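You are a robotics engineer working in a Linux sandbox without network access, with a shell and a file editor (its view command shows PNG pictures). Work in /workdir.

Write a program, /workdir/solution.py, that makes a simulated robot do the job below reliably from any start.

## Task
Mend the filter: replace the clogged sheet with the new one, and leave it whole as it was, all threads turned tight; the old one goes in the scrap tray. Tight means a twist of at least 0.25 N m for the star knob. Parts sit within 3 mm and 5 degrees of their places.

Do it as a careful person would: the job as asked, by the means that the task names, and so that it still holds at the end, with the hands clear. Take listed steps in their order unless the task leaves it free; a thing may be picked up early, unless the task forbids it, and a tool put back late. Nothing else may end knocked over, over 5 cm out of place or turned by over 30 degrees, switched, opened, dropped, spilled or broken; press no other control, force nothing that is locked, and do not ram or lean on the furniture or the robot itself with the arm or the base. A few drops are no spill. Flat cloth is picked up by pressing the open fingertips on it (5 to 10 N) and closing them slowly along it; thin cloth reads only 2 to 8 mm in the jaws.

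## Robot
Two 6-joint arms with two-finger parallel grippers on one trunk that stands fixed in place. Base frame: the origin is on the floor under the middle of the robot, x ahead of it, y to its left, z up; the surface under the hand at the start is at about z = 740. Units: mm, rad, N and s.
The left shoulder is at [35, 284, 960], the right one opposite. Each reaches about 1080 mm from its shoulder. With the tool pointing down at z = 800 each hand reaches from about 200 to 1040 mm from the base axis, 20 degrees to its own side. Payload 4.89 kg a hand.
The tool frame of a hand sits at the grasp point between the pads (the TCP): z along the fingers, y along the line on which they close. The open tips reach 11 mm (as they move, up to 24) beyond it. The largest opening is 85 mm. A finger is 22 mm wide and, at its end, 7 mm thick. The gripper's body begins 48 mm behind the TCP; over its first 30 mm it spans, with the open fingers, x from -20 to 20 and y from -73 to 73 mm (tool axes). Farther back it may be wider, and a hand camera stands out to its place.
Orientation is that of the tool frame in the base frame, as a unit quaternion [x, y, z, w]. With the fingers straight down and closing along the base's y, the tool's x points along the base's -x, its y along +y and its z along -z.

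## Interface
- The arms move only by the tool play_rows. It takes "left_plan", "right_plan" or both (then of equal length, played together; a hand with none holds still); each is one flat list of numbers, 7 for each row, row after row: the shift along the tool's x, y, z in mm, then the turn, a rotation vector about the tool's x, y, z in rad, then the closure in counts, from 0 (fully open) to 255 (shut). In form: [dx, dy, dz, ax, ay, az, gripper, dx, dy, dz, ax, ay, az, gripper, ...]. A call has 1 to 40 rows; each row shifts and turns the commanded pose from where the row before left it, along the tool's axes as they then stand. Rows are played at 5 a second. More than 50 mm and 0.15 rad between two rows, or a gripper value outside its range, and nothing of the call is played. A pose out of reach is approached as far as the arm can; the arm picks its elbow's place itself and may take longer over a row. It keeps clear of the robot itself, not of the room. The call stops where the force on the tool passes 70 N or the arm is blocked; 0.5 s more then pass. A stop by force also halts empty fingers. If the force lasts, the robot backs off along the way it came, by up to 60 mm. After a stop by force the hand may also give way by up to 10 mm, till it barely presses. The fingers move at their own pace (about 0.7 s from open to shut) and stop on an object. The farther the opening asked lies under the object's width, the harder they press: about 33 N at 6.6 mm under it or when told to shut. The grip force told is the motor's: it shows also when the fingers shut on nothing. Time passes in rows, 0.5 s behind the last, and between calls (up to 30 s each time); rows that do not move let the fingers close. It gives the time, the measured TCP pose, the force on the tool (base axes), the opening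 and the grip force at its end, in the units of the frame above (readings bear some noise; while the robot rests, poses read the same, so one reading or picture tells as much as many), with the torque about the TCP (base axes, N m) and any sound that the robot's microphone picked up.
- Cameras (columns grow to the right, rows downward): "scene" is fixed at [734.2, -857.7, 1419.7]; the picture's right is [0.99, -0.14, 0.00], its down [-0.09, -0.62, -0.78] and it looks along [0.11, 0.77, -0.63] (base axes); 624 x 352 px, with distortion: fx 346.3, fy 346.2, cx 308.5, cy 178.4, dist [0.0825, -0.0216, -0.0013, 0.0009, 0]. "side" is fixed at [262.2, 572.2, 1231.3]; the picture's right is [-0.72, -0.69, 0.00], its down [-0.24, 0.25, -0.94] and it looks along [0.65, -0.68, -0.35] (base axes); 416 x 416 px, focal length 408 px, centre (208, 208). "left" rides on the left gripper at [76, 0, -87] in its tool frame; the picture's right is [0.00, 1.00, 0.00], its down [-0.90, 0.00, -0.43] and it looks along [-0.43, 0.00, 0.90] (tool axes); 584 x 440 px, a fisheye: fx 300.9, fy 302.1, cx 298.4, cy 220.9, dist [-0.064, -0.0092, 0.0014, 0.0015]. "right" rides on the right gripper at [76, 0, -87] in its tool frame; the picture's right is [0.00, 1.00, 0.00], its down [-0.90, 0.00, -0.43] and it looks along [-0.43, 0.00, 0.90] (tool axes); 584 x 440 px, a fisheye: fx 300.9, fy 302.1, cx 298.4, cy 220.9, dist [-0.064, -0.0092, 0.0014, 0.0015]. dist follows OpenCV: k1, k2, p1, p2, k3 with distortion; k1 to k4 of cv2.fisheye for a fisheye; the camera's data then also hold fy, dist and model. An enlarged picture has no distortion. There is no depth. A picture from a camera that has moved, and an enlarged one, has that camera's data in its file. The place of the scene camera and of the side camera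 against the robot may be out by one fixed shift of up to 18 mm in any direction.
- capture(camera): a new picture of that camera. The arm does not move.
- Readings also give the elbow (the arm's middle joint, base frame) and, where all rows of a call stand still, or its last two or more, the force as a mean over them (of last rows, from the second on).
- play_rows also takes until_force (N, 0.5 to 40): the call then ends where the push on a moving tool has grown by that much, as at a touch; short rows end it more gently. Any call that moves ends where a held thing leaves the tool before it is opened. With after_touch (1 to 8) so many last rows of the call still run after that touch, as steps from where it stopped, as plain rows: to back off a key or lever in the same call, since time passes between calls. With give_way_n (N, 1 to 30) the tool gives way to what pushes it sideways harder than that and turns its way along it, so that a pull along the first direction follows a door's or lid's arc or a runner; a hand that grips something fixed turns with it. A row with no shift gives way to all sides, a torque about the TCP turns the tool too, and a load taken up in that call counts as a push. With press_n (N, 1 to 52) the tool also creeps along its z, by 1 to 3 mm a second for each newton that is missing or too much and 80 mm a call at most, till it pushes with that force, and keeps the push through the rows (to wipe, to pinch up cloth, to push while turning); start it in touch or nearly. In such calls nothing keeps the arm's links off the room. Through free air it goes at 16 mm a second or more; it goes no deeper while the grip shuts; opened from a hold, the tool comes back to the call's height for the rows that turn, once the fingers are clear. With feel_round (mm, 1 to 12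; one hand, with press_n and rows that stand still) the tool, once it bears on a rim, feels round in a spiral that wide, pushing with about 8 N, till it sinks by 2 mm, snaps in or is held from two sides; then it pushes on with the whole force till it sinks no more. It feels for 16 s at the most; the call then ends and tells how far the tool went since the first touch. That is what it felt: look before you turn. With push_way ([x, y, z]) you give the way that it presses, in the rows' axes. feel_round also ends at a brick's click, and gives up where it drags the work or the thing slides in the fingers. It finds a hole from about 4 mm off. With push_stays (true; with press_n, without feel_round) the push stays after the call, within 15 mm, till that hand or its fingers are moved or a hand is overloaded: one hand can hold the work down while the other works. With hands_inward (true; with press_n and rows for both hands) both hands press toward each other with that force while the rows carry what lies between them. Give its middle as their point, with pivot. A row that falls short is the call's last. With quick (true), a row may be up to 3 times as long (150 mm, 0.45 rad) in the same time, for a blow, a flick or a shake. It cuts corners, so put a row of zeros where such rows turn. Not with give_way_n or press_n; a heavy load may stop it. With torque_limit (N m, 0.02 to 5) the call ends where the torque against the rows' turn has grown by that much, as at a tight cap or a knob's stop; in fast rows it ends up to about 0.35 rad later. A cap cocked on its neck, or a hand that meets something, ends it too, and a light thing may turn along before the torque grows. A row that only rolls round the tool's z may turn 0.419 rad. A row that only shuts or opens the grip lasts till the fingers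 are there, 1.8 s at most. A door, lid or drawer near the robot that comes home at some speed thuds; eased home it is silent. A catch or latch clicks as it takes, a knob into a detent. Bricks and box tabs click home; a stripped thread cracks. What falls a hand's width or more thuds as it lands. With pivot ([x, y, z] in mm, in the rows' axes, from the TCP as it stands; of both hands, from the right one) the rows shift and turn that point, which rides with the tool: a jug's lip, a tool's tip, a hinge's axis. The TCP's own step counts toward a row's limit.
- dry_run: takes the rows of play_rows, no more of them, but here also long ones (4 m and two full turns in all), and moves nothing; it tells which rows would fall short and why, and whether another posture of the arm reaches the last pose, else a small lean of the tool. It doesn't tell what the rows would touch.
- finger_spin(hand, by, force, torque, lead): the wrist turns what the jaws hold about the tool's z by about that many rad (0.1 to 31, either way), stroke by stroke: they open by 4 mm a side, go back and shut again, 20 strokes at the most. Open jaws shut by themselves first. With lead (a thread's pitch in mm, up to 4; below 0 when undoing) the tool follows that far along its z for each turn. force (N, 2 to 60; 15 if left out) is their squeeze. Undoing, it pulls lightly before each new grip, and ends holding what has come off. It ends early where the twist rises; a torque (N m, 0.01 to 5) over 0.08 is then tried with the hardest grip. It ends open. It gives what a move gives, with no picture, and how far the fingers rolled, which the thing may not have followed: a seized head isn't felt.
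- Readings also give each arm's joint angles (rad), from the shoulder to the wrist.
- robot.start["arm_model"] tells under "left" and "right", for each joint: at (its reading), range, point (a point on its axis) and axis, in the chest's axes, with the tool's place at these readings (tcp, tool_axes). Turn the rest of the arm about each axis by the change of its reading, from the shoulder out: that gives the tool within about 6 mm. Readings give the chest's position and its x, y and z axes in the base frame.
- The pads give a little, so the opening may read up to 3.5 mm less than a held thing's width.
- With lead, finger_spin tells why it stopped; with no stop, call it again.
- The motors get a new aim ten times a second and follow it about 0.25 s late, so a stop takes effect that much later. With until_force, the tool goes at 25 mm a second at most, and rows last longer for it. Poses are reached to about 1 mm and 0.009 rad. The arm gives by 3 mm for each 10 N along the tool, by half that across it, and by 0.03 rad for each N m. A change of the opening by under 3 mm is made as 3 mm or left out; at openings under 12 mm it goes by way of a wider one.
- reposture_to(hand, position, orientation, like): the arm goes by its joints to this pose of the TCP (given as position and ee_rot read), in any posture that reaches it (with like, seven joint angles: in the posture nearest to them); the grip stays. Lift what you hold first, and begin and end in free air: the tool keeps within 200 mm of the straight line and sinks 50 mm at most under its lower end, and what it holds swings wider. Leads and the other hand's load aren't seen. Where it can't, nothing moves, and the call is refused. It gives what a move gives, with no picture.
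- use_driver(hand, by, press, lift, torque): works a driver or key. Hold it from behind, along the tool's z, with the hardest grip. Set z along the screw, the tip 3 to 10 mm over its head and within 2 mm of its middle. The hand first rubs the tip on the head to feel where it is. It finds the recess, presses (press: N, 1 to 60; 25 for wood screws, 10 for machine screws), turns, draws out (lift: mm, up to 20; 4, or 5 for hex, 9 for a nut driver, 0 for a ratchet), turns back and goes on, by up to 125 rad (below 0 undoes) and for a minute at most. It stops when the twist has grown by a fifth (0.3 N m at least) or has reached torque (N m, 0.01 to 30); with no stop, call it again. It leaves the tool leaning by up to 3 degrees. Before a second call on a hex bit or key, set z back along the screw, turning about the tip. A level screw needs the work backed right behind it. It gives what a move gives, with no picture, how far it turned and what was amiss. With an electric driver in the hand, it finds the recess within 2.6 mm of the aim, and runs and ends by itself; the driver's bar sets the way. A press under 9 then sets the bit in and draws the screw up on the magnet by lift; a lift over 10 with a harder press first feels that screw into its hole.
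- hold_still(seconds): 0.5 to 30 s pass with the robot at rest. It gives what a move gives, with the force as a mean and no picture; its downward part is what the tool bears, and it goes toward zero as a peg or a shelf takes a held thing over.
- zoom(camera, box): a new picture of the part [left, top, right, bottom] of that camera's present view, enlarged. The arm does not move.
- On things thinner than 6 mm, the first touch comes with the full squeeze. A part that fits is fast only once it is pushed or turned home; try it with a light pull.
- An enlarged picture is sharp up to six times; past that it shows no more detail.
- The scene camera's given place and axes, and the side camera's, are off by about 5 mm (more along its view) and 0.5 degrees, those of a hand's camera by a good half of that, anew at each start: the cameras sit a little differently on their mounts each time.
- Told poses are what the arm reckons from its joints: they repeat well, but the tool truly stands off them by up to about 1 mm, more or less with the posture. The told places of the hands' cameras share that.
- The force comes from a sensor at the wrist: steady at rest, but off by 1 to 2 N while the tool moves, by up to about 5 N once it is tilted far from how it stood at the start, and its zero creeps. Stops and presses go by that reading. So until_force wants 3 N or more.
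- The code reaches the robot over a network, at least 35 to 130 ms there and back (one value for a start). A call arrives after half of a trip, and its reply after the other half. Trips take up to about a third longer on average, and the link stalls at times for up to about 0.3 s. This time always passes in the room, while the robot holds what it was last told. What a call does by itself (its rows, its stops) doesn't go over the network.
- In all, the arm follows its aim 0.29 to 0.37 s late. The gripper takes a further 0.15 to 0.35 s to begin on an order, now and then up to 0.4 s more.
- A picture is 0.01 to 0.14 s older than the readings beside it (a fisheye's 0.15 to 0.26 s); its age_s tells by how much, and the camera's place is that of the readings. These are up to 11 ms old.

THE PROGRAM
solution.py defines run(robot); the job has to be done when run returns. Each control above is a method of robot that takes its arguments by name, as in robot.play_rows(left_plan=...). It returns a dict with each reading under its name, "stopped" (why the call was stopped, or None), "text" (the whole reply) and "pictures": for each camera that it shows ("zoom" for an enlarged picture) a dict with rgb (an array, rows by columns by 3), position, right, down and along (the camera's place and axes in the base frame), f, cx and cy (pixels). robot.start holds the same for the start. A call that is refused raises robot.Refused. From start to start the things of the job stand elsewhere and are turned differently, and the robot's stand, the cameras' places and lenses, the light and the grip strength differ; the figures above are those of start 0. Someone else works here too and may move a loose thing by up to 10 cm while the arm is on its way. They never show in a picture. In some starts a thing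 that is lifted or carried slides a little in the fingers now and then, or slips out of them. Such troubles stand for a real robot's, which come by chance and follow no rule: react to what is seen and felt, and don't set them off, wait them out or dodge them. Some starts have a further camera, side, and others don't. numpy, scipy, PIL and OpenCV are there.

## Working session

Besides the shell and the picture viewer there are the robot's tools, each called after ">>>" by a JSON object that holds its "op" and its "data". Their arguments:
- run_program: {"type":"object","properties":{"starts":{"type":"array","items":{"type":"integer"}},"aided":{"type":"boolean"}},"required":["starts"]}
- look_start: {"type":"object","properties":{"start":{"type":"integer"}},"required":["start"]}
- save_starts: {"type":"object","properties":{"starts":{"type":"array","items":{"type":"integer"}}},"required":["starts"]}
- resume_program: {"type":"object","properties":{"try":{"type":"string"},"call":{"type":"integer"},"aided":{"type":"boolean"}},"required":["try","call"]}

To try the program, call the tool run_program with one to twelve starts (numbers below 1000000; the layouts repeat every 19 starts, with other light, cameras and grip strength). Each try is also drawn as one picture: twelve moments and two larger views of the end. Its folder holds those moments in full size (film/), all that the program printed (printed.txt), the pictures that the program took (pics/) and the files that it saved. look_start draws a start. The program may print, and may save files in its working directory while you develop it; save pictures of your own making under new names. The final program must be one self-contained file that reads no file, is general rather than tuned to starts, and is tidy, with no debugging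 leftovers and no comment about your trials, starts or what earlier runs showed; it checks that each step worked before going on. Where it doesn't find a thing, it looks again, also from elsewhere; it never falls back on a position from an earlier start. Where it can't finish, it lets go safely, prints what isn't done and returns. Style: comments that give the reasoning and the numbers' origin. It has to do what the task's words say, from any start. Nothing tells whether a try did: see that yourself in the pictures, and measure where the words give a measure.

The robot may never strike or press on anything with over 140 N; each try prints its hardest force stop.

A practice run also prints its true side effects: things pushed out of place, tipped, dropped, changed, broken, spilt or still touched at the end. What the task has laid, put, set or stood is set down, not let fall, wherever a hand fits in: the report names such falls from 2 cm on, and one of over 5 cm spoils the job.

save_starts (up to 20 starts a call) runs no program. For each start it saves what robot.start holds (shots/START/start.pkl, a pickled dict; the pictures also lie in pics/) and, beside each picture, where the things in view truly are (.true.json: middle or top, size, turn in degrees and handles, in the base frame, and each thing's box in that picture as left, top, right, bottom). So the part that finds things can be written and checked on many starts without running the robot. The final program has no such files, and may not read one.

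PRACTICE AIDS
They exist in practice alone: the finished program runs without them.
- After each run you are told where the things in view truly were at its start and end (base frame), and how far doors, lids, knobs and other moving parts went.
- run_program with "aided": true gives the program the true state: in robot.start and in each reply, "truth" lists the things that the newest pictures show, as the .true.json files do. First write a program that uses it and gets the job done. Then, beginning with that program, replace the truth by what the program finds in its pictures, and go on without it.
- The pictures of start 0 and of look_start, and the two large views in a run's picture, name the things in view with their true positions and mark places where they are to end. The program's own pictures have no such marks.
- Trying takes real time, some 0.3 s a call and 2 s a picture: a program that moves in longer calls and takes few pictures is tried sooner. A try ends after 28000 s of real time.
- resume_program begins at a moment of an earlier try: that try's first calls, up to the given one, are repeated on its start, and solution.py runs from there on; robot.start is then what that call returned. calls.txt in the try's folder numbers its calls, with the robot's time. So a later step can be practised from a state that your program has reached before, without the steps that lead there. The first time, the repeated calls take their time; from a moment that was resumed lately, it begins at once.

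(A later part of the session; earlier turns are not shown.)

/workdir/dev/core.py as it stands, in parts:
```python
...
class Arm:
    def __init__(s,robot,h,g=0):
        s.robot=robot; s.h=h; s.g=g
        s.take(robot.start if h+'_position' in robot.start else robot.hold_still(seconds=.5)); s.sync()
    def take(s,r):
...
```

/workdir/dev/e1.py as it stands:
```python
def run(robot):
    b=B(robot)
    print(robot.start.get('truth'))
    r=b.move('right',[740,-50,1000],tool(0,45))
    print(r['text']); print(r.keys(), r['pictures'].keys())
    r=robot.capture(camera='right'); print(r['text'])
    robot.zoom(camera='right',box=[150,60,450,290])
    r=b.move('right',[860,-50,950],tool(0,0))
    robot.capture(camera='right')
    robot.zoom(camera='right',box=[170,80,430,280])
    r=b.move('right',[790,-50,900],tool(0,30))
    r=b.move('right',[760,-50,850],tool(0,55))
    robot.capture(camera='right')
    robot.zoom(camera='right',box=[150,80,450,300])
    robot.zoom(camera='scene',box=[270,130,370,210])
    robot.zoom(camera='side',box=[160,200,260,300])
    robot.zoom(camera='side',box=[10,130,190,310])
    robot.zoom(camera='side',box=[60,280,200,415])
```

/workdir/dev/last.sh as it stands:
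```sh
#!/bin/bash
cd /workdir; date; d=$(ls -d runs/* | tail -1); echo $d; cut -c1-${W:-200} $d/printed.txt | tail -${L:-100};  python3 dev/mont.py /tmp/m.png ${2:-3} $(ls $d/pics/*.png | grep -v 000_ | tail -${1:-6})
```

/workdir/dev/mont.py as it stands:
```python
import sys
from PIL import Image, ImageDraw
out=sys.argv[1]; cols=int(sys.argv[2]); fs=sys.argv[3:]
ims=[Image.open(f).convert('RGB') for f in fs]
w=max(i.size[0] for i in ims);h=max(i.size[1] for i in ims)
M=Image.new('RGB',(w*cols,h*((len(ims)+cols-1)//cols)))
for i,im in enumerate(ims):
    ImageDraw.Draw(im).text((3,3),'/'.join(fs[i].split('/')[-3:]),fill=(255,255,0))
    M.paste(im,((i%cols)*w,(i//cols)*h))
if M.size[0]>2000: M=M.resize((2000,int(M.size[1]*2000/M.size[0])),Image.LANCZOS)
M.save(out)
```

```bash
cd /workdir; cat > dev/cam.py <<'E'
import numpy as np, cv2, json, pickle
from scipy.spatial.transform import Rotation as Rot
np.set_printoptions(suppress=True,linewidth=200,precision=2)
def load(path):
    d=json.load(open(path.replace('.png','.json'))); d['rgb']=cv2.imread(path)[:,:,::-1].copy(); return d
def project(d,P):
    R=np.array([d['right'],d['down'],d['along']]); c=(P-np.array(d['position']))@R.T
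    x,y,z=c[...,0],c[...,1],c[...,2]; k=d.get('dist')
    if d.get('model')=='fisheye':
        r=np.hypot(x,y)+1e-9; t=np.arctan2(r,z); t2=t*t
        s=t*(1+t2*(k[0]+t2*(k[1]+t2*(k[2]+t2*k[3]))))/r; a,b=x*s,y*s
    else:
        a,b=x/z,y/z
        if k is not None:
            r2=a*a+b*b; s=1+r2*(k[0]+r2*(k[1]+r2*k[4]))
            a,b=a*s+2*k[2]*a*b+k[3]*(r2+2*a*a),b*s+k[2]*(r2+2*b*b)+2*k[3]*a*b
    return np.stack([a*d['f']+d['cx'],b*d.get('fy',d['f'])+d['cy']],-1)
def rect(d,x0,x1,y0,y1,z,mm):
    X,Y=np.meshgrid(np.arange(x1,x0,-mm),np.arange(y1,y0,-mm),indexing='ij')
    uv=project(d,np.stack([X,Y,np.full_like(X,z,dtype=float)],-1)).astype(np.float32)
    return cv2.remap(d['rgb'],uv[...,0],uv[...,1],cv2.INTER_LINEAR)
E
python3 - <<'E'
import sys; sys.path.insert(0,'/workdir/dev')
from cam import *
ims=[]
for s in [0,2,3,5,6,7,11,13]:
    st=pickle.load(open(f'/workdir/shots/{s}/start.pkl','rb'))
    fx,fy=[t for c in ('scene','left','right') for t in json.load(open(f'/workdir/shots/{s}/pics/000_{c}.true.json'))['things'] if t['name']=='filter frame'][0]['centre'][:2]
    L=rect(st['pictures']['left'],fx-400,fx+450,fy-800,fy+900,740,2.).astype(float)
    R=rect(st['pictures']['right'],fx-400,fx+450,fy-800,fy+900,740,2.).astype(float)
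    im=L.copy(); im[:,450:]=R[:,450:]; im=im.astype(np.uint8)
    for k in range(-800,901,100):
        cv2.line(im,((900-k)//2,0),((900-k)//2,500),(0,255,0) if k==0 else (90,90,90),1); cv2.putText(im,str(k),((900-k)//2,10),0,.35,(255,255,0))
    for k in range(-400,451,100):
        cv2.line(im,(0,(450-k)//2),(850,(450-k)//2),(0,255,0) if k==0 else (90,90,90),1); cv2.putText(im,str(k),(0,(450-k)//2),0,.35,(255,255,0))
    cv2.putText(im,f'{s}: {fx} {fy}',(600,410),0,.6,(255,255,255))
    ims.append(im)
M=np.vstack([np.hstack(ims[i:i+2]) for i in range(0,8,2)])
cv2.imwrite('/tmp/m.png',M[:,:,::-1])
for s in range(19):
    st=pickle.load(open(f'/workdir/shots/{s}/start.pkl','rb'))
    print(s,*[Rot.from_quat(st[h+'_ee_rot']).inv().apply(st['pictures'][h]['position']-np.array(st[h+'_position'])) for h in ('left','right')], [(st['pictures'][h]['f'],st['pictures'][h]['cx'],st['pictures'][h]['cy'],st['pictures'][h]['rgb'].shape) for h in ('left','right')][0],st['pictures']['left']['along'])
E
```

```text
0 [ 75.4  -0.3 -86.7] [ 76.1   0.3 -87.8] (300.9, 298.4, 220.9, (440, 584, 3)) [ 0.43 -0.   -0.9 ]
1 [ 75.73  -0.9  -86.55] [ 76.    0.  -87.8] (300.9, 298.4, 220.9, (440, 584, 3)) [ 0.43 -0.   -0.9 ]
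2 [ 75.73   0.8  -86.45] [ 76.4    0.35 -87.3 ] (300.9, 298.4, 220.9, (440, 584, 3)) [ 0.43 -0.   -0.9 ]
3 [ 77.2   0.  -86.3] [ 76.17  -0.5  -87.35] (300.9, 298.4, 220.9, (440, 584, 3)) [ 0.43 -0.   -0.9 ]
4 [ 76.9  -0.8 -86.5] [ 76.2   -0.22 -87.5 ] (300.9, 298.4, 220.9, (440, 584, 3)) [ 0.43 -0.   -0.9 ]
5 [ 77.97  -0.37 -86.24] [ 75.87  -0.6  -87.35] (300.9, 298.4, 220.9, (440, 584, 3)) [ 0.43 -0.   -0.9 ]
6 [ 75.6    0.48 -86.5 ] [ 76.8   0.3 -87.7] (300.9, 298.4, 220.9, (440, 584, 3)) [ 0.43 -0.   -0.9 ]
7 [ 75.83  -1.   -86.35] [ 76.1  -0.3 -87.5] (300.9, 298.4, 220.9, (440, 584, 3)) [ 0.43  0.   -0.9 ]
8 [ 77.3  -0.4 -86.4] [ 75.82  -0.02 -87.75] (300.9, 298.4, 220.9, (440, 584, 3)) [ 0.43  0.   -0.9 ]
9 [ 76.9   0.8 -86.4] [ 77.   -0.5 -87.7] (300.9, 298.4, 220.9, (440, 584, 3)) [ 0.43 -0.   -0.9 ]
10 [ 77.1    0.53 -86.4 ] [ 76.6  -0.1 -87.5] (300.9, 298.4, 220.9, (440, 584, 3)) [ 0.43 -0.   -0.9 ]
11 [ 75.7    0.35 -86.4 ] [ 76.3   0.1 -87.3] (300.9, 298.4, 220.9, (440, 584, 3)) [ 0.43  0.   -0.9 ]
12 [ 76.1  -0.6 -86.3] [ 76.   -0.2 -87.4] (300.9, 298.4, 220.9, (440, 584, 3)) [ 0.43 -0.   -0.9 ]
13 [ 75.47   0.58 -86.65] [ 76.9   0.3 -87.5] (300.9, 298.4, 220.9, (440, 584, 3)) [ 0.43 -0.   -0.9 ]
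14 [ 76.2   0.6 -86.1] [ 76.7   0.4 -87.6] (300.9, 298.4, 220.9, (440, 584, 3)) [ 0.43  0.   -0.9 ]
15 [ 75.6  -0.5 -86.6] [ 75.97   0.43 -87.55] (300.9, 298.4, 220.9, (440, 584, 3)) [ 0.43 -0.   -0.9 ]
16 [ 76.7   1.  -86.4] [ 76.9  -0.3 -87.7] (300.9, 298.4, 220.9, (440, 584, 3)) [ 0.43  0.   -0.9 ]
17 [ 77.   -0.5 -86.6] [ 75.9  -0.3 -87.2] (300.9, 298.4, 220.9, (440, 584, 3)) [ 0.43  0.   -0.9 ]
18 [ 75.9   0.4 -86.4] [ 76.6   0.1 -87.4] (300.9, 298.4, 220.9, (440, 584, 3)) [ 0.43 -0.   -0.9 ]
```

View /tmp/m.png

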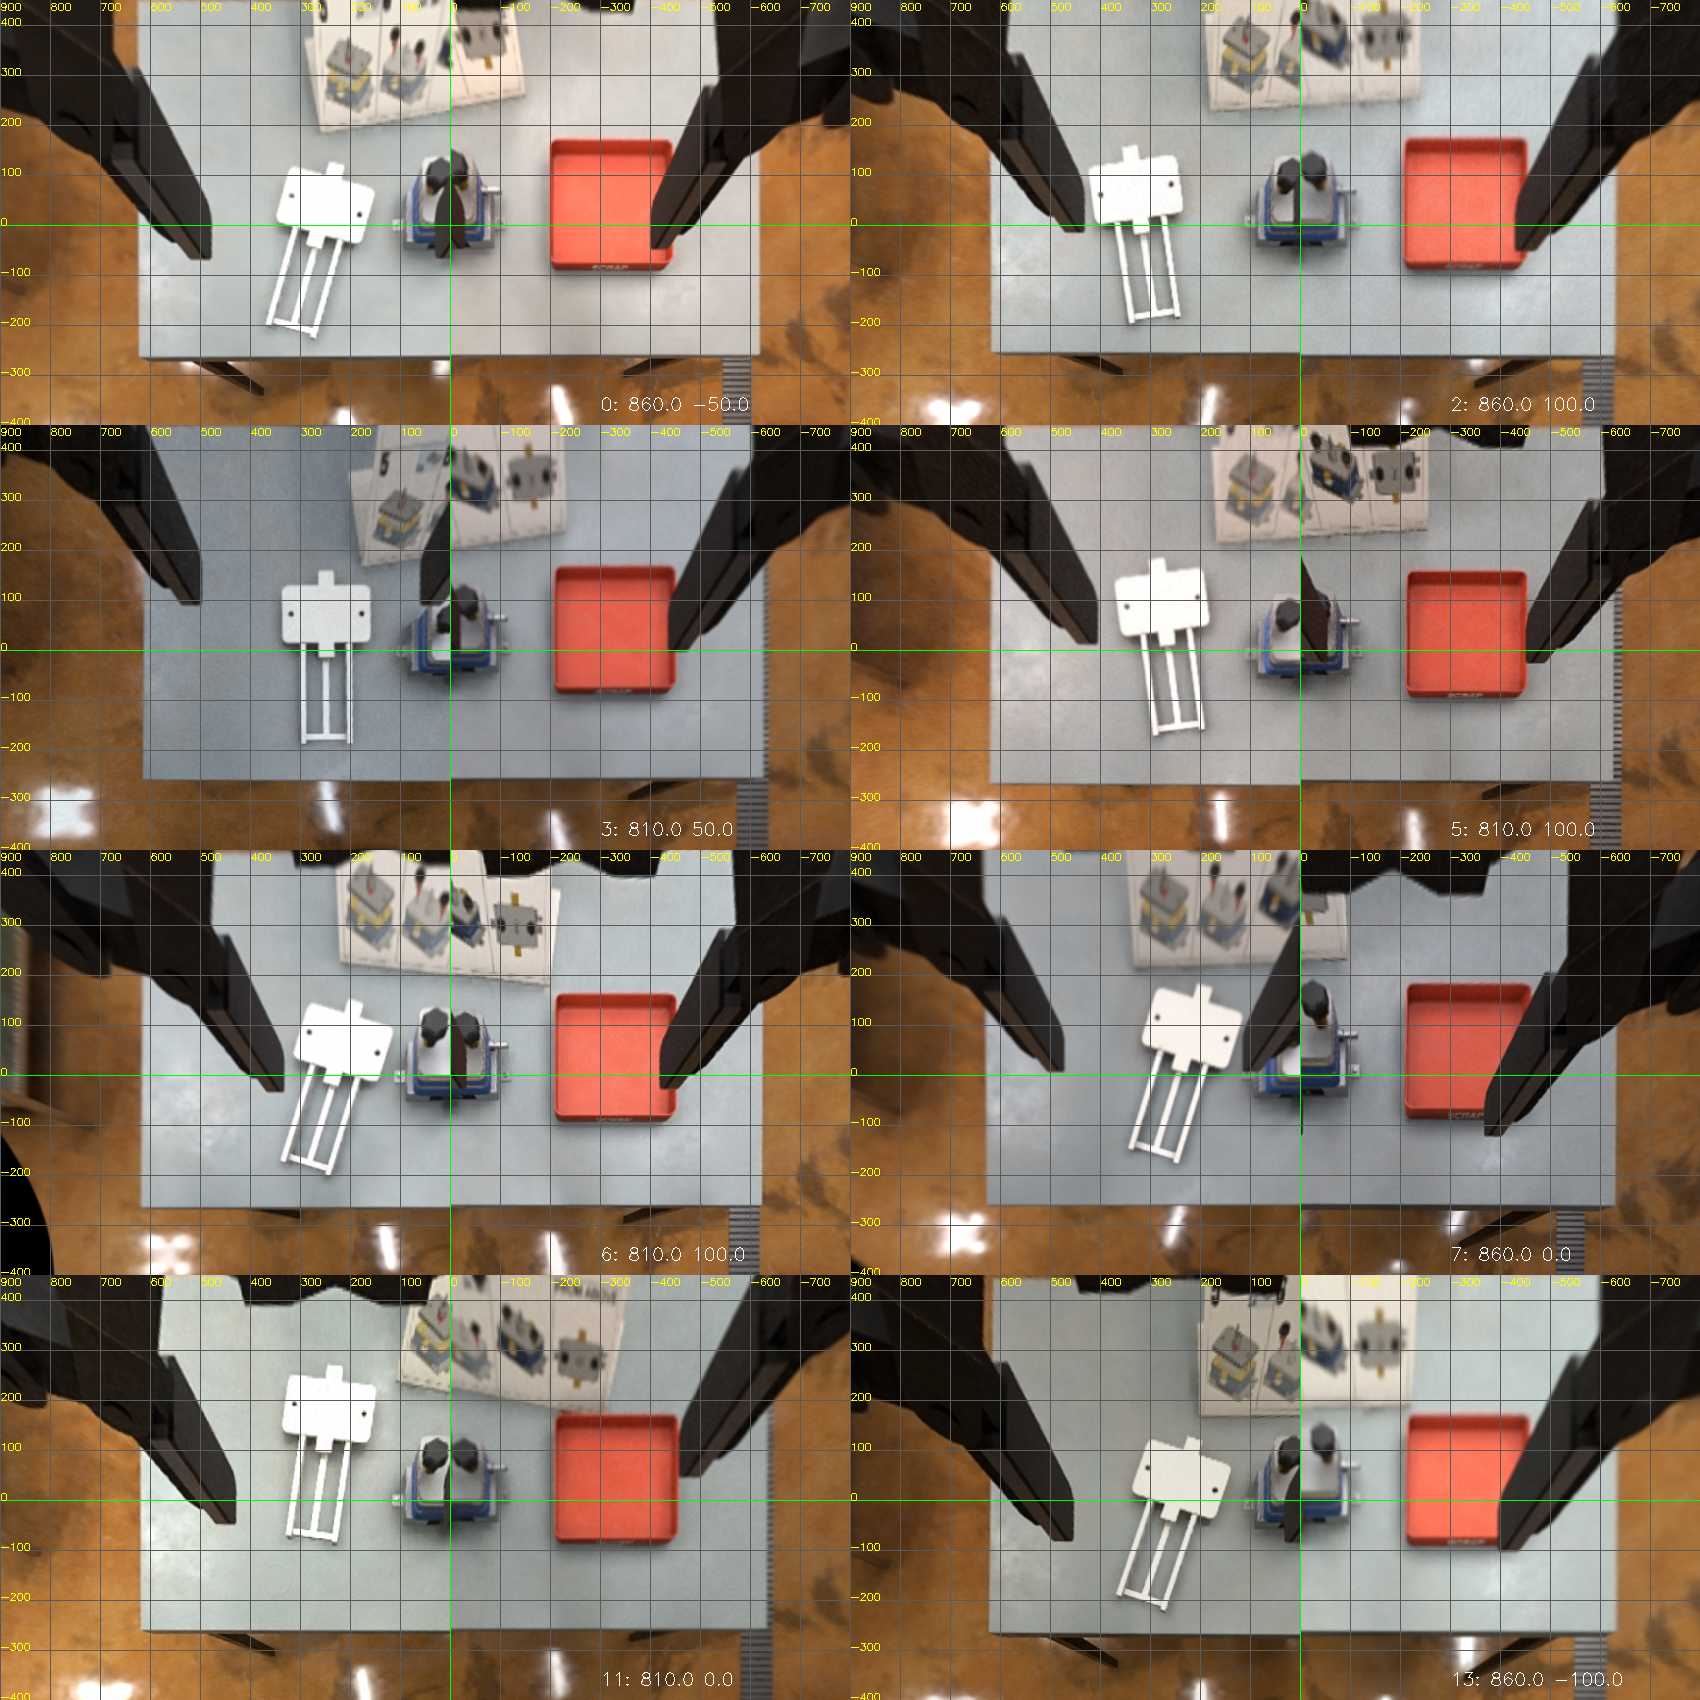

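```bash
cd /workdir; python3 - <<'E'
import sys; sys.path.insert(0,'/workdir/dev')
from cam import *
def tile(f,z,cx=860,cy=-50,hx=90,hy=100,mm=.25,g=10):
    im=rect(load('runs/'+f),cx-hx,cx+hx,cy-hy,cy+hy,z,mm)
    for k in range(-100,101,g):
        if abs(k)<hy: cv2.line(im,(int((hy-k)/mm),0),(int((hy-k)/mm),8),(0,255,0)); cv2.putText(im,str(k),(int((hy-k)/mm)-8,20),0,.3,(0,255,0))
        if abs(k)<hx: cv2.line(im,(0,int((hx-k)/mm)),(8,int((hx-k)/mm)),(0,255,0)); cv2.putText(im,str(k),(10,int((hx-k)/mm)+3),0,.3,(0,255,0))
    return im
a=[tile('002_start0/pics/006_zoom.png',848,mm=.3),tile('008_start0/pics/107_zoom.png',808,mm=.3),tile('008_start0/pics/145_zoom.png',804,mm=.3),tile('009_start0/pics/183_zoom.png',786,mm=.3)]
cv2.imwrite('/tmp/m.png',np.vstack([np.hstack(a[:2]),np.hstack(a[2:])])[:,:,::-1])
E
```

```text
(no output)
```

View /tmp/m.png

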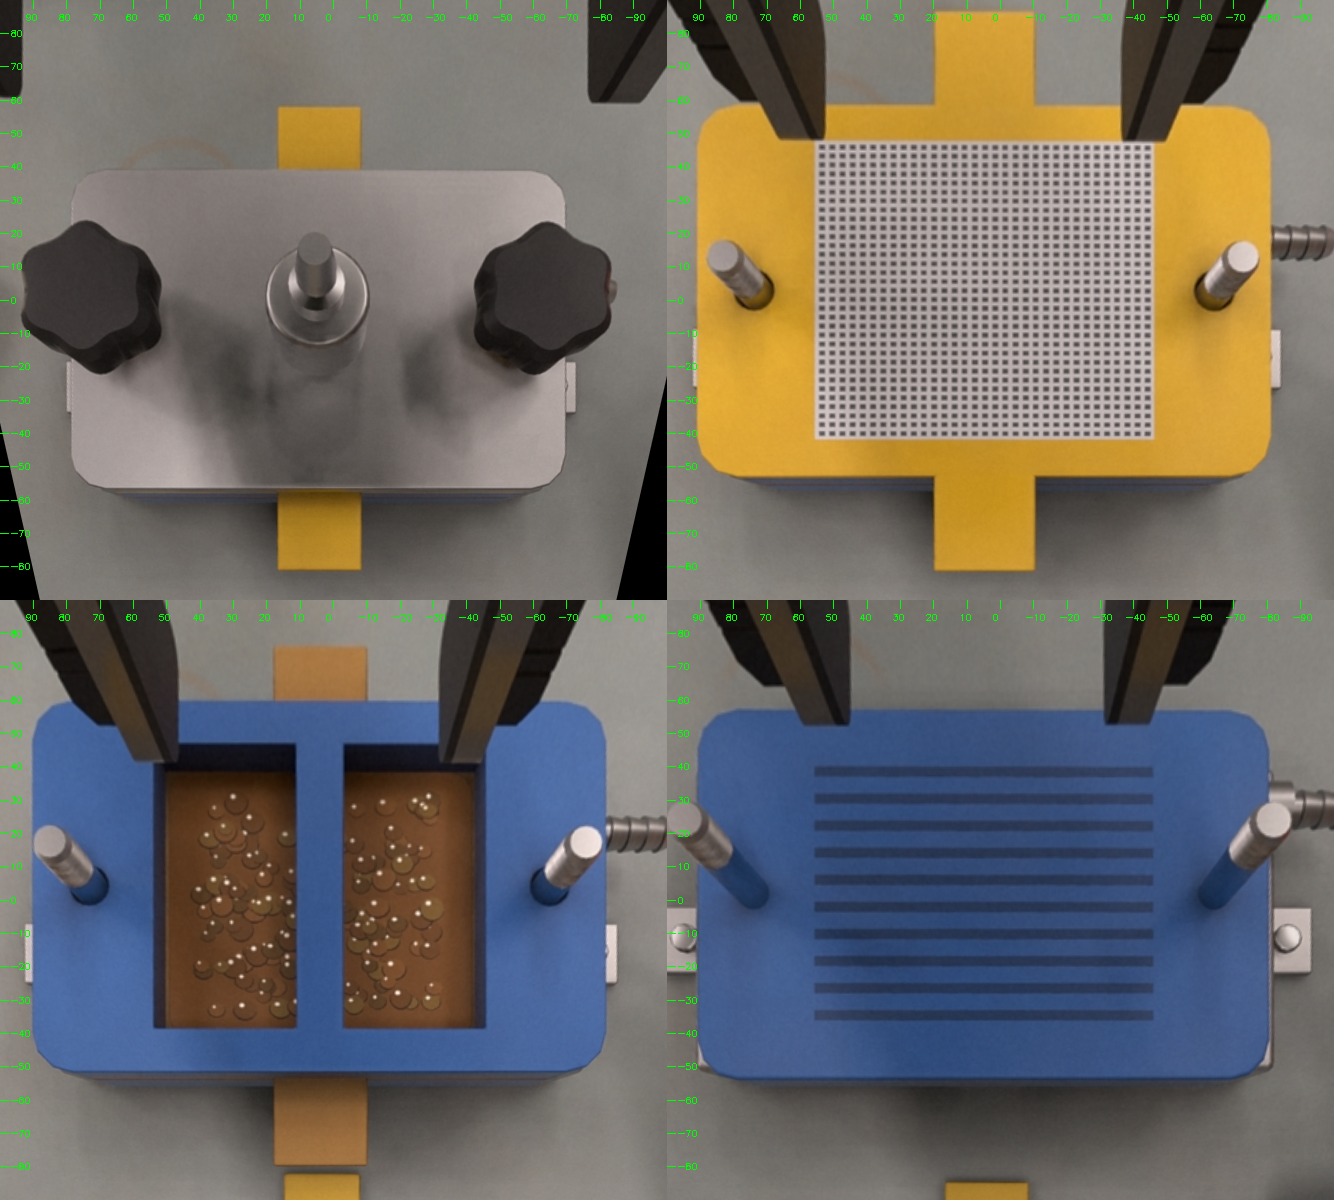

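```bash
cd /workdir; cat > dev/p0_head.py <<'E'
import cv2
import numpy as np
from scipy.optimize import least_squares
from scipy.spatial.transform import Rotation

UP = np.array([0.0, 0.0, 1.0])


class Trouble(Exception):
    """A step that could not be done."""


def pose(position, rotation=np.eye(3)):
    """A 4 x 4 transform."""
    T = np.eye(4)
    T[:3, :3], T[:3, 3] = rotation, position
    return T


def turn(vector):
    return Rotation.from_rotvec(vector).as_matrix()


def turn_between(A, B):
    """The rotation vector from pose A to pose B, in A's axes."""
    return Rotation.from_matrix(A[:3, :3].T @ B[:3, :3]).as_rotvec()


def level(x, y, z, yaw=0.0):
    return pose([x, y, z], turn(UP * yaw))


def yaw_of(T):
    return np.arctan2(T[1, 0], T[0, 0])


def tilt_of(T):
    return np.arccos(min(1.0, abs(T[2, 2])))


def moved(T, shift):
    """T shifted along the base's axes."""
    return pose(T[:3, 3] + shift, T[:3, :3])


def at_height(T, z):
    return moved(T, UP * (z - T[2, 3]))


def nudged(T, step):
    """T shifted by step[:3] and turned by step[3:], in its own axes."""
    return T @ pose(step[:3], turn(step[3:]))


def apply(T, points):
    return points @ T[:3, :3].T + T[:3, 3]


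def wrap(angle, period=2 * np.pi):
    return (angle + period / 2) % period - period / 2


def hand_down(x, y, z, yaw=0.0, lean=0.0):
    """A tool pose with the fingers down. At yaw 0 the camera is on the robot's
    side; a lean swings the fingertips away from the camera's side."""
    return level(x, y, z, yaw) @ pose([0, 0, 0], turn([0, np.pi - lean, 0]))

E
cat > dev/e8.py <<'E'
import time
inv=np.linalg.inv
class Arm:
    def __init__(s,robot,name):
        s.robot=robot; s.name=name; s.side=1 if name=='left' else -1; s.closure=0
        s.base=np.array([60,420.*s.side,960]); s.read(robot.start)
    def read(s,r):
        s.r=r; s.T=pose(r[s.name+'_position'],Rotation.from_quat(r[s.name+'_ee_rot']).as_matrix())
    def posture(s,T):
        z=T[:3,2]; w=T[:3,3]-242*z-s.base
        az=np.arctan2(w[1],w[0])+s.side*np.arcsin(133.3/np.hypot(w[0],w[1]))
        out=np.array([np.cos(az),np.sin(az),0]); a=np.cross(z,np.cross(UP,out)); a/=np.linalg.norm(a)
        c=w-99.7*a
        return np.hypot(c@out,c[2]), np.arctan2(np.cross(-a,T[:3,0])@z,-a@T[:3,0])
    def rolled(s,T,q): return nudged(T,[0,0,0,0,0,q-s.posture(T)[1]])
    def play(s,rows,**k):
        for i in range(0,len(rows),40):
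            s.read(s.robot.play_rows(**{s.name+'_plan':[float(v) for r in rows[i:i+40] for v in r]},**k))
    def go(s,T,step=48,**k):
        rows=[]; A=s.T
        dq=s.posture(T)[1]-s.posture(A)[1]
        if abs(dq)>.6:
            n=int(np.ceil(abs(dq)/.41)); rows+=[[0,0,0,0,0,dq/n,s.closure]]*n; A=nudged(A,[0,0,0,0,0,dq])
        rv=turn_between(A,T); d=T[:3,3]-A[:3,3]
        n=int(max(1,np.ceil(np.linalg.norm(d)/step),np.ceil(np.linalg.norm(rv)/.145)))
        rows+=[[*((A[:3,:3]@turn(rv*i/n)).T@d/n),*(rv/n),s.closure] for i in range(n)]
        s.play(rows,**k)
        return s.T[:3,3]-T[:3,3], T[:3,:3]@turn_between(T,s.T)
    def cap(s):
        s.play([[0,0,0,0,0,0,s.closure]])
        p=s.robot.capture(camera=s.name)['pictures'][s.name]
        C=pose(p['position'],np.array([p['right'],p['down'],p['along']]).T)
        print('cap',s.name,np.round(s.T[:3,3],1),np.round((inv(s.T)@C)[:3,3],2),np.round((inv(s.T)@C)[:3,2],4),np.round(s.posture(s.T),3),s.r[s.name+'_joint angles'][6])
def run(robot):
    np.set_printoptions(suppress=True,linewidth=200); t0=time.time()
    f=np.array([t for t in robot.start['truth'] if t['name']=='filter frame'][0]['centre']); f[2]=817
    arms=[Arm(robot,'right'),Arm(robot,'left')]
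    for a in arms: a.go(hand_down(500,a.side*430,1080))
    for a in arms:
        a.go(hand_down(720,a.side*170,1060,0,.3)); a.cap()
        for q,lean in ((0,.4),(2.1,0),(0,0),(-2.1,0)):
            T=hand_down(f[0],f[1],917,0,lean)
            T=a.rolled(T,q) if lean==0 else T
            T=moved(T,-T[:3,0]*25*(lean==0)+np.array([-20,0,0])*(lean>0))
            while a.posture(T)[0]>810:
                d=a.base-T[:3,3]; d[2]=0; T=moved(T,d/np.linalg.norm(d)*3)
            a.go(T); a.cap()
        if a.name=='right':
            T=hand_down(f[0]-70,f[1],890,np.pi)
            a.go(moved(T,[0,0,20]))
            for k in range(4): print('fine',*np.round(np.concatenate(a.go(T))*[1,1,1,1e3,1e3,1e3],1))
            print('down',*np.round(np.concatenate(a.go(moved(T,[0,0,-6]),step=3))*[1,1,1,1e3,1e3,1e3],1))
            print('down',*np.round(np.concatenate(a.go(moved(T,[0,0,-25]),step=4))*[1,1,1,1e3,1e3,1e3],1))
            a.cap(); a.go(moved(T,[0,0,20]))
        a.go(hand_down(500,a.side*430,1080))
    print('real',time.time()-t0)
E
cat dev/p0_head.py dev/e8.py > solution.py
```

```text
(no output)
```

>>> {"op": "run_program", "data": {"starts": [2,3,7,13], "aided": true}}

```text
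start 2: the program ran to its end; ended at 59 s after 44 calls; force stops 0; side effects: none; picture: runs/011_start2/film.png
truly, at the start (base frame, mm): new sheet middle [908.0, 428.0, 758.0], turned -82.0 degrees; hop screen middle [860.0, 100.0, 806.0], turned -90.0 degrees; filter frame middle [860.0, 100.0, 797.0], turned -90.0 degrees; pressure plate middle [860.0, 100.0, 840.0], turned -90.0 degrees; star knob middle [860.0, 168.0, 833.0], turned -90.0 degrees; star knob middle [860.0, 32.0, 833.0], turned -90.0 degrees; clogged sheet middle [860.0, 100.0, 788.0], turned -90.0 degrees; scrap tray top [880.0, -220.0, 744.0], turned -90.0 degrees
truly, at the end (base frame, mm): new sheet middle [908.0, 428.0, 758.0], turned -82.0 degrees; hop screen middle [860.0, 100.0, 806.0], turned -90.0 degrees; filter frame middle [860.0, 100.0, 797.0], turned -90.0 degrees; pressure plate middle [860.0, 100.0, 840.0], turned -90.0 degrees; star knob middle [860.0, 168.0, 833.0], turned -90.0 degrees; star knob middle [860.0, 32.0, 833.0], turned -90.0 degrees; clogged sheet middle [860.0, 100.0, 788.0], turned -90.0 degrees; scrap tray top [880.0, -220.0, 744.0], turned -90.0 degrees
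cap right [ 719.8 -171.  1057.7] [ 76.37   0.47 -87.61] [-0.4304  0.0001  0.9026] [610.79    0.184] 0.183
cap right [840.1 100.1 916.7] [ 76.28   0.14 -87.59] [-0.4319  0.0001  0.9019] [770.763   0.458] 0.456
cap right [820.   51.3 917.1] [ 76.78  -0.44 -87.48] [-0.431  -0.0008  0.9023] [807.607   2.074] 2.073
cap right [809.5  63.7 916.8] [ 76.4    0.4  -87.67] [-0.4305 -0.0004  0.9026] [808.338  -0.016] -0.017
cap right [797.4  84.9 917.5] [ 75.75   0.08 -87.47] [-0.4298 -0.0008  0.9029] [808.75   -2.088] -2.089
fine 0.0 0.0 0.2 -2.0 -0.0 -4.0
fine -0.1 0.1 0.3 -2.0 -2.0 6.0
fine -0.1 0.0 0.4 6.0 -6.0 -4.0
fine 0.3 0.2 -0.4 0.0 8.0 4.0
down 0.2 0.0 -0.2 -4.0 -0.0 -4.0
down -0.1 -0.1 -0.3 6.0 -2.0 6.0
cap right [789.9  99.9 864.7] [ 75.98  -0.27 -87.75] [-0.4291  0.0003  0.9034] [798.718  -2.679] -2.679
cap left [ 720.2  169.6 1058.7] [ 75.85   0.82 -86.28] [-0.4304  0.0005  0.9026] [609.923  -0.182] 0.182
cap left [840.2 100.4 916.9] [ 75.78   0.63 -86.24] [-0.4311  0.      0.9023] [668.954  -0.243] 0.243
cap left [842.5  82.1 916.7] [ 77.18   0.17 -86.7 ] [-0.4282 -0.0007  0.9037] [768.3     2.078] -2.077
cap left [884.7  94.5 917.1] [ 75.63   0.39 -86.47] [-0.4304 -0.0001  0.9026] [801.306  -0.   ] 0.0
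cap left [852.1 123.8 917.5] [ 76.26  -0.66 -86.28] [-0.4304 -0.0001  0.9026] [761.475  -2.077] 2.077
real 49.462608337402344

start 3: the program ran to its end; ended at 59 s after 44 calls; force stops 0; side effects: none; picture: runs/011_start3/film.png
truly, at the start (base frame, mm): new sheet middle [873.0, 308.0, 758.0], turned -89.0 degrees; hop screen middle [810.0, 50.0, 806.0], turned -90.0 degrees; filter frame middle [810.0, 50.0, 797.0], turned -90.0 degrees; pressure plate middle [810.0, 50.0, 840.0], turned -90.0 degrees; star knob middle [810.0, 118.0, 833.0], turned -90.0 degrees; star knob middle [810.0, -18.0, 833.0], turned -90.0 degrees; clogged sheet middle [810.0, 50.0, 788.0], turned -90.0 degrees; scrap tray top [830.0, -270.0, 744.0], turned -90.0 degrees; sheet rest middle [773.0, 307.0, 748.0], turned -89.0 degrees
truly, at the end (base frame, mm): new sheet middle [873.0, 308.0, 758.0], turned -89.0 degrees; hop screen middle [810.0, 50.0, 806.0], turned -90.0 degrees; filter frame middle [810.0, 50.0, 797.0], turned -90.0 degrees; pressure plate middle [810.0, 50.0, 840.0], turned -90.0 degrees; star knob middle [810.0, 118.0, 833.0], turned -90.0 degrees; star knob middle [810.0, -18.0, 833.0], turned -90.0 degrees; clogged sheet middle [810.0, 50.0, 788.0], turned -90.0 degrees; scrap tray top [830.0, -270.0, 744.0], turned -90.0 degrees; sheet rest middle [773.0, 307.0, 748.0], turned -89.0 degrees
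cap right [ 720.8 -170.6 1059. ] [ 76.34  -0.15 -87.18] [-0.4305 -0.0012  0.9026] [609.597   0.187] 0.187
cap right [789.1  51.4 917.2] [ 76.01  -0.23 -86.99] [-0.4305 -0.0019  0.9026] [702.194   0.433] 0.433
cap right [807.   24.7 916.5] [ 76.26   0.41 -87.09] [-0.4323 -0.0024  0.9018] [784.159   2.075] 2.075
cap right [820.1  52.  917.2] [ 76.22  -0.24 -87.53] [-0.4286 -0.0013  0.9035] [809.747  -0.003] -0.003
cap right [790.6  64.7 917.7] [ 76.67   0.04 -87.14] [-0.4301  0.0011  0.9028] [793.511  -2.07 ] -2.072
fine 0.1 0.1 -0.1 4.0 4.0 4.0
fine 0.1 0.2 -0.2 -0.0 -4.0 -6.0
fine 0.1 0.2 -0.3 -6.0 6.0 2.0
fine 0.0 0.2 -0.1 -0.0 -8.0 2.0
down -0.1 -0.4 0.8 4.0 2.0 2.0
down -0.2 -0.4 -0.2 4.0 2.0 2.0
cap right [739.8  49.6 864.9] [ 76.72   0.4  -87.36] [-0.4301  0.0004  0.9028] [730.477  -2.702] -2.702
cap left [ 720.8  170.5 1058.1] [ 77.08  -0.08 -86.88] [-0.4299 -0.0021  0.9029] [611.614  -0.181] 0.178
cap left [789.9  49.9 917.4] [ 77.08  -0.23 -86.73] [-0.4299 -0.0021  0.9029] [646.8    -0.324] 0.323
cap left [791.9  33.2 917.2] [ 75.64  -0.3  -86.34] [-0.4311  0.0008  0.9023] [744.817   2.079] -2.08
cap left [833.3  42.8 916.9] [ 76.95  -0.16 -86.61] [-0.4311 -0.0023  0.9024] [776.015  -0.   ] 0.0
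cap left [804.5  73.8 917. ] [ 76.4    1.12 -86.48] [-0.4297 -0.0017  0.9029] [737.298  -2.081] 2.079
real 50.68634104728699

start 7: the program ran to its end; ended at 63 s after 44 calls; force stops 0; side effects: none; picture: runs/011_start7/film.png
truly, at the start (base frame, mm): new sheet middle [933.0, 219.0, 758.0], turned -107.0 degrees; hop screen middle [860.0, 0.0, 806.0], turned -90.0 degrees; filter frame middle [860.0, 0.0, 797.0], turned -90.0 degrees; pressure plate middle [860.0, 0.0, 840.0], turned -90.0 degrees; star knob middle [860.0, 68.0, 833.0], turned -90.0 degrees; star knob middle [860.0, -68.0, 833.0], turned -90.0 degrees; clogged sheet middle [860.0, 0.0, 788.0], turned -90.0 degrees; scrap tray top [880.0, -320.0, 744.0], turned -90.0 degrees; sheet rest middle [837.0, 249.0, 748.0], turned -107.0 degrees
truly, at the end (base frame, mm): new sheet middle [933.0, 219.0, 758.0], turned -107.0 degrees; hop screen middle [860.0, 0.0, 806.0], turned -90.0 degrees; filter frame middle [860.0, 0.0, 797.0], turned -90.0 degrees; pressure plate middle [860.0, 0.0, 840.0], turned -90.0 degrees; star knob middle [860.0, 68.0, 833.0], turned -90.0 degrees; star knob middle [860.0, -68.0, 833.0], turned -90.0 degrees; clogged sheet middle [860.0, 0.0, 788.0], turned -90.0 degrees; scrap tray top [880.0, -320.0, 744.0], turned -90.0 degrees
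cap right [ 720.1 -169.6 1059.9] [ 75.82   0.73 -87.54] [-0.4308 -0.0011  0.9024] [611.357   0.178] 0.178
cap right [841.9  -0.1 917.7] [ 75.68   0.03 -87.22] [-0.4315  0.0027  0.9021] [717.138   0.363] 0.361
cap right [855.3 -24.8 917.1] [ 76.53   0.04 -87.51] [-0.4305  0.0016  0.9026] [800.592   2.075] 2.073
cap right [851.4  -8.7 916.8] [ 75.45   0.18 -87.88] [-0.4296 -0.0012  0.903 ] [808.397  -0.009] -0.009
cap right [840.9  16.1 916.7] [ 76.69  -0.71 -87.87] [-0.4304  0.001   0.9027] [808.463  -2.07 ] -2.072
fine 0.3 0.1 -0.5 6.0 -2.0 2.0
fine -0.2 0.6 0.6 -2.0 4.0 2.0
fine 0.4 -0.1 -0.5 -8.0 -4.0 2.0
fine 0.5 -0.1 0.6 6.0 -2.0 -8.0
down -0.9 -0.3 0.2 -2.0 4.0 4.0
down 0.0 0.3 -0.5 -2.0 4.0 4.0
cap right [789.9   0.3 864.6] [ 76.85  -0.22 -87.31] [-0.4298  0.0004  0.9029] [747.645  -2.782] -2.782
cap left [ 720.2  170.3 1058.3] [ 76.31  -0.95 -86.21] [-0.4312  0.0011  0.9022] [612.066  -0.187] 0.185
cap left [839.9   0.2 917.3] [ 76.24  -0.89 -86.11] [-0.4298  0.0005  0.9029] [713.676  -0.351] 0.349
cap left [841.1 -16.3 916.9] [ 75.86   1.06 -86.5 ] [-0.4306  0.0007  0.9026] [809.813   2.078] -2.08
cap left [852.    8.7 917.4] [ 75.75  -1.04 -86.6 ] [-0.4304  0.0017  0.9026] [807.104   0.007] -0.007
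cap left [854.9  24.  916.5] [ 77.41  -0.22 -86.64] [-0.4294  0.0012  0.9031] [803.998  -2.078] 2.075
real 53.32119107246399

start 13: the program ran to its end; ended at 63 s after 44 calls; force stops 0; side effects: none; picture: runs/011_start13/film.png
truly, at the start (base frame, mm): new sheet middle [894.0, 141.0, 758.0], turned -108.0 degrees; hop screen middle [860.0, -100.0, 806.0], turned -90.0 degrees; filter frame middle [860.0, -100.0, 797.0], turned -90.0 degrees; pressure plate middle [860.0, -100.0, 840.0], turned -90.0 degrees; star knob middle [860.0, -32.0, 833.0], turned -90.0 degrees; star knob middle [860.0, -168.0, 833.0], turned -90.0 degrees; clogged sheet middle [860.0, -100.0, 788.0], turned -90.0 degrees; scrap tray top [880.0, -420.0, 744.0], turned -90.0 degrees
truly, at the end (base frame, mm): new sheet middle [894.0, 141.0, 758.0], turned -108.0 degrees; hop screen middle [860.0, -100.0, 806.0], turned -90.0 degrees; filter frame middle [860.0, -100.0, 797.0], turned -90.0 degrees; pressure plate middle [860.0, -100.0, 840.0], turned -90.0 degrees; star knob middle [860.0, -32.0, 833.0], turned -90.0 degrees; star knob middle [860.0, -168.0, 833.0], turned -90.0 degrees; clogged sheet middle [860.0, -100.0, 788.0], turned -90.0 degrees; scrap tray top [880.0, -420.0, 744.0], turned -90.0 degrees
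cap right [ 720.4 -169.8 1058.7] [ 76.4    0.5  -87.81] [-0.4314 -0.0004  0.9021] [609.907   0.184] 0.183
cap right [ 840.2 -100.4  917. ] [ 75.91   0.34 -88.19] [-0.4288  0.0002  0.9034] [667.959   0.237] 0.237
cap right [ 852.3 -124.2  916.9] [ 76.65  -0.47 -87.61] [-0.4308  0.0012  0.9025] [762.018   2.075] 2.073
cap right [884.2 -93.9 917.5] [ 76.43   0.34 -87.42] [-0.4299 -0.0007  0.9029] [801.672   0.003] 0.002
cap right [842.4 -81.7 916.8] [ 76.06   0.1  -87.34] [-0.4296  0.001   0.903 ] [768.769  -2.075] -2.075
fine -0.1 0.4 0.8 2.0 2.0 0.0
fine -0.1 0.4 -0.3 2.0 2.0 0.0
fine 0.3 0.2 -0.4 -2.0 -6.0 0.0
fine 0.2 -0.1 0.5 -6.0 6.0 0.0
down -0.3 -0.8 -0.5 2.0 4.0 0.0
down 0.4 0.6 0.0 -2.0 -4.0 0.0
cap right [790.4 -99.4 865.3] [ 75.85  -0.12 -87.8 ] [-0.4286  0.001   0.9034] [701.61   -2.895] -2.897
cap left [ 720.   169.5 1058.9] [ 75.69   0.95 -86.44] [-0.4295  0.0007  0.9031] [610.095  -0.185] 0.183
cap left [ 838.6 -100.3  916.7] [ 75.79   0.32 -86.19] [-0.4307  0.      0.9025] [769.424  -0.459] 0.457
cap left [798.3 -85.8 917.2] [ 77.12  -0.16 -86.45] [-0.4304  0.0011  0.9026] [810.46    2.083] -2.084
cap left [809.6 -63.5 916.9] [ 76.04   1.15 -86.46] [-0.4305 -0.0012  0.9026] [806.366   0.016] -0.017
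cap left [819.  -51.3 916.7] [ 75.68  -0.81 -86.4 ] [-0.4298 -0.0007  0.9029] [808.828  -2.067] 2.066
real 52.79088473320007
```

```bash
cd /workdir; ls runs; for d in $(ls -d runs/* | tail -4); do grep 'fine\|down\|real' $d/printed.txt; done; grep cap $d/printed.txt; python3 dev/mont.py /tmp/m.png 4 $(ls runs/*_start2/pics/*.png | grep -v 000_ )
```

```text
002_start0
003_start0
004_start0
005_start0
006_start0
007_start0
008_start0
009_start0
010_start0
011_start13
011_start2
011_start3
011_start7
fine -0.1 0.4 0.8 2.0 2.0 0.0
fine -0.1 0.4 -0.3 2.0 2.0 0.0
fine 0.3 0.2 -0.4 -2.0 -6.0 0.0
fine 0.2 -0.1 0.5 -6.0 6.0 0.0
down -0.3 -0.8 -0.5 2.0 4.0 0.0
down 0.4 0.6 0.0 -2.0 -4.0 0.0
real 52.79088473320007
fine 0.0 0.0 0.2 -2.0 -0.0 -4.0
fine -0.1 0.1 0.3 -2.0 -2.0 6.0
fine -0.1 0.0 0.4 6.0 -6.0 -4.0
fine 0.3 0.2 -0.4 0.0 8.0 4.0
down 0.2 0.0 -0.2 -4.0 -0.0 -4.0
down -0.1 -0.1 -0.3 6.0 -2.0 6.0
real 49.462608337402344
fine 0.1 0.1 -0.1 4.0 4.0 4.0
fine 0.1 0.2 -0.2 -0.0 -4.0 -6.0
fine 0.1 0.2 -0.3 -6.0 6.0 2.0
fine 0.0 0.2 -0.1 -0.0 -8.0 2.0
down -0.1 -0.4 0.8 4.0 2.0 2.0
down -0.2 -0.4 -0.2 4.0 2.0 2.0
real 50.68634104728699
fine 0.3 0.1 -0.5 6.0 -2.0 2.0
fine -0.2 0.6 0.6 -2.0 4.0 2.0
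fine 0.4 -0.1 -0.5 -8.0 -4.0 2.0
fine 0.5 -0.1 0.6 6.0 -2.0 -8.0
down -0.9 -0.3 0.2 -2.0 4.0 4.0
down 0.0 0.3 -0.5 -2.0 4.0 4.0
real 53.32119107246399
cap right [ 720.1 -169.6 1059.9] [ 75.82   0.73 -87.54] [-0.4308 -0.0011  0.9024] [611.357   0.178] 0.178
cap right [841.9  -0.1 917.7] [ 75.68   0.03 -87.22] [-0.4315  0.0027  0.9021] [717.138   0.363] 0.361
cap right [855.3 -24.8 917.1] [ 76.53   0.04 -87.51] [-0.4305  0.0016  0.9026] [800.592   2.075] 2.073
cap right [851.4  -8.7 916.8] [ 75.45   0.18 -87.88] [-0.4296 -0.0012  0.903 ] [808.397  -0.009] -0.009
cap right [840.9  16.1 916.7] [ 76.69  -0.71 -87.87] [-0.4304  0.001   0.9027] [808.463  -2.07 ] -2.072
cap right [789.9   0.3 864.6] [ 76.85  -0.22 -87.31] [-0.4298  0.0004  0.9029] [747.645  -2.782] -2.782
cap left [ 720.2  170.3 1058.3] [ 76.31  -0.95 -86.21] [-0.4312  0.0011  0.9022] [612.066  -0.187] 0.185
cap left [839.9   0.2 917.3] [ 76.24  -0.89 -86.11] [-0.4298  0.0005  0.9029] [713.676  -0.351] 0.349
cap left [841.1 -16.3 916.9] [ 75.86   1.06 -86.5 ] [-0.4306  0.0007  0.9026] [809.813   2.078] -2.08
cap left [852.    8.7 917.4] [ 75.75  -1.04 -86.6 ] [-0.4304  0.0017  0.9026] [807.104   0.007] -0.007
cap left [854.9  24.  916.5] [ 77.41  -0.22 -86.64] [-0.4294  0.0012  0.9031] [803.998  -2.078] 2.075
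```

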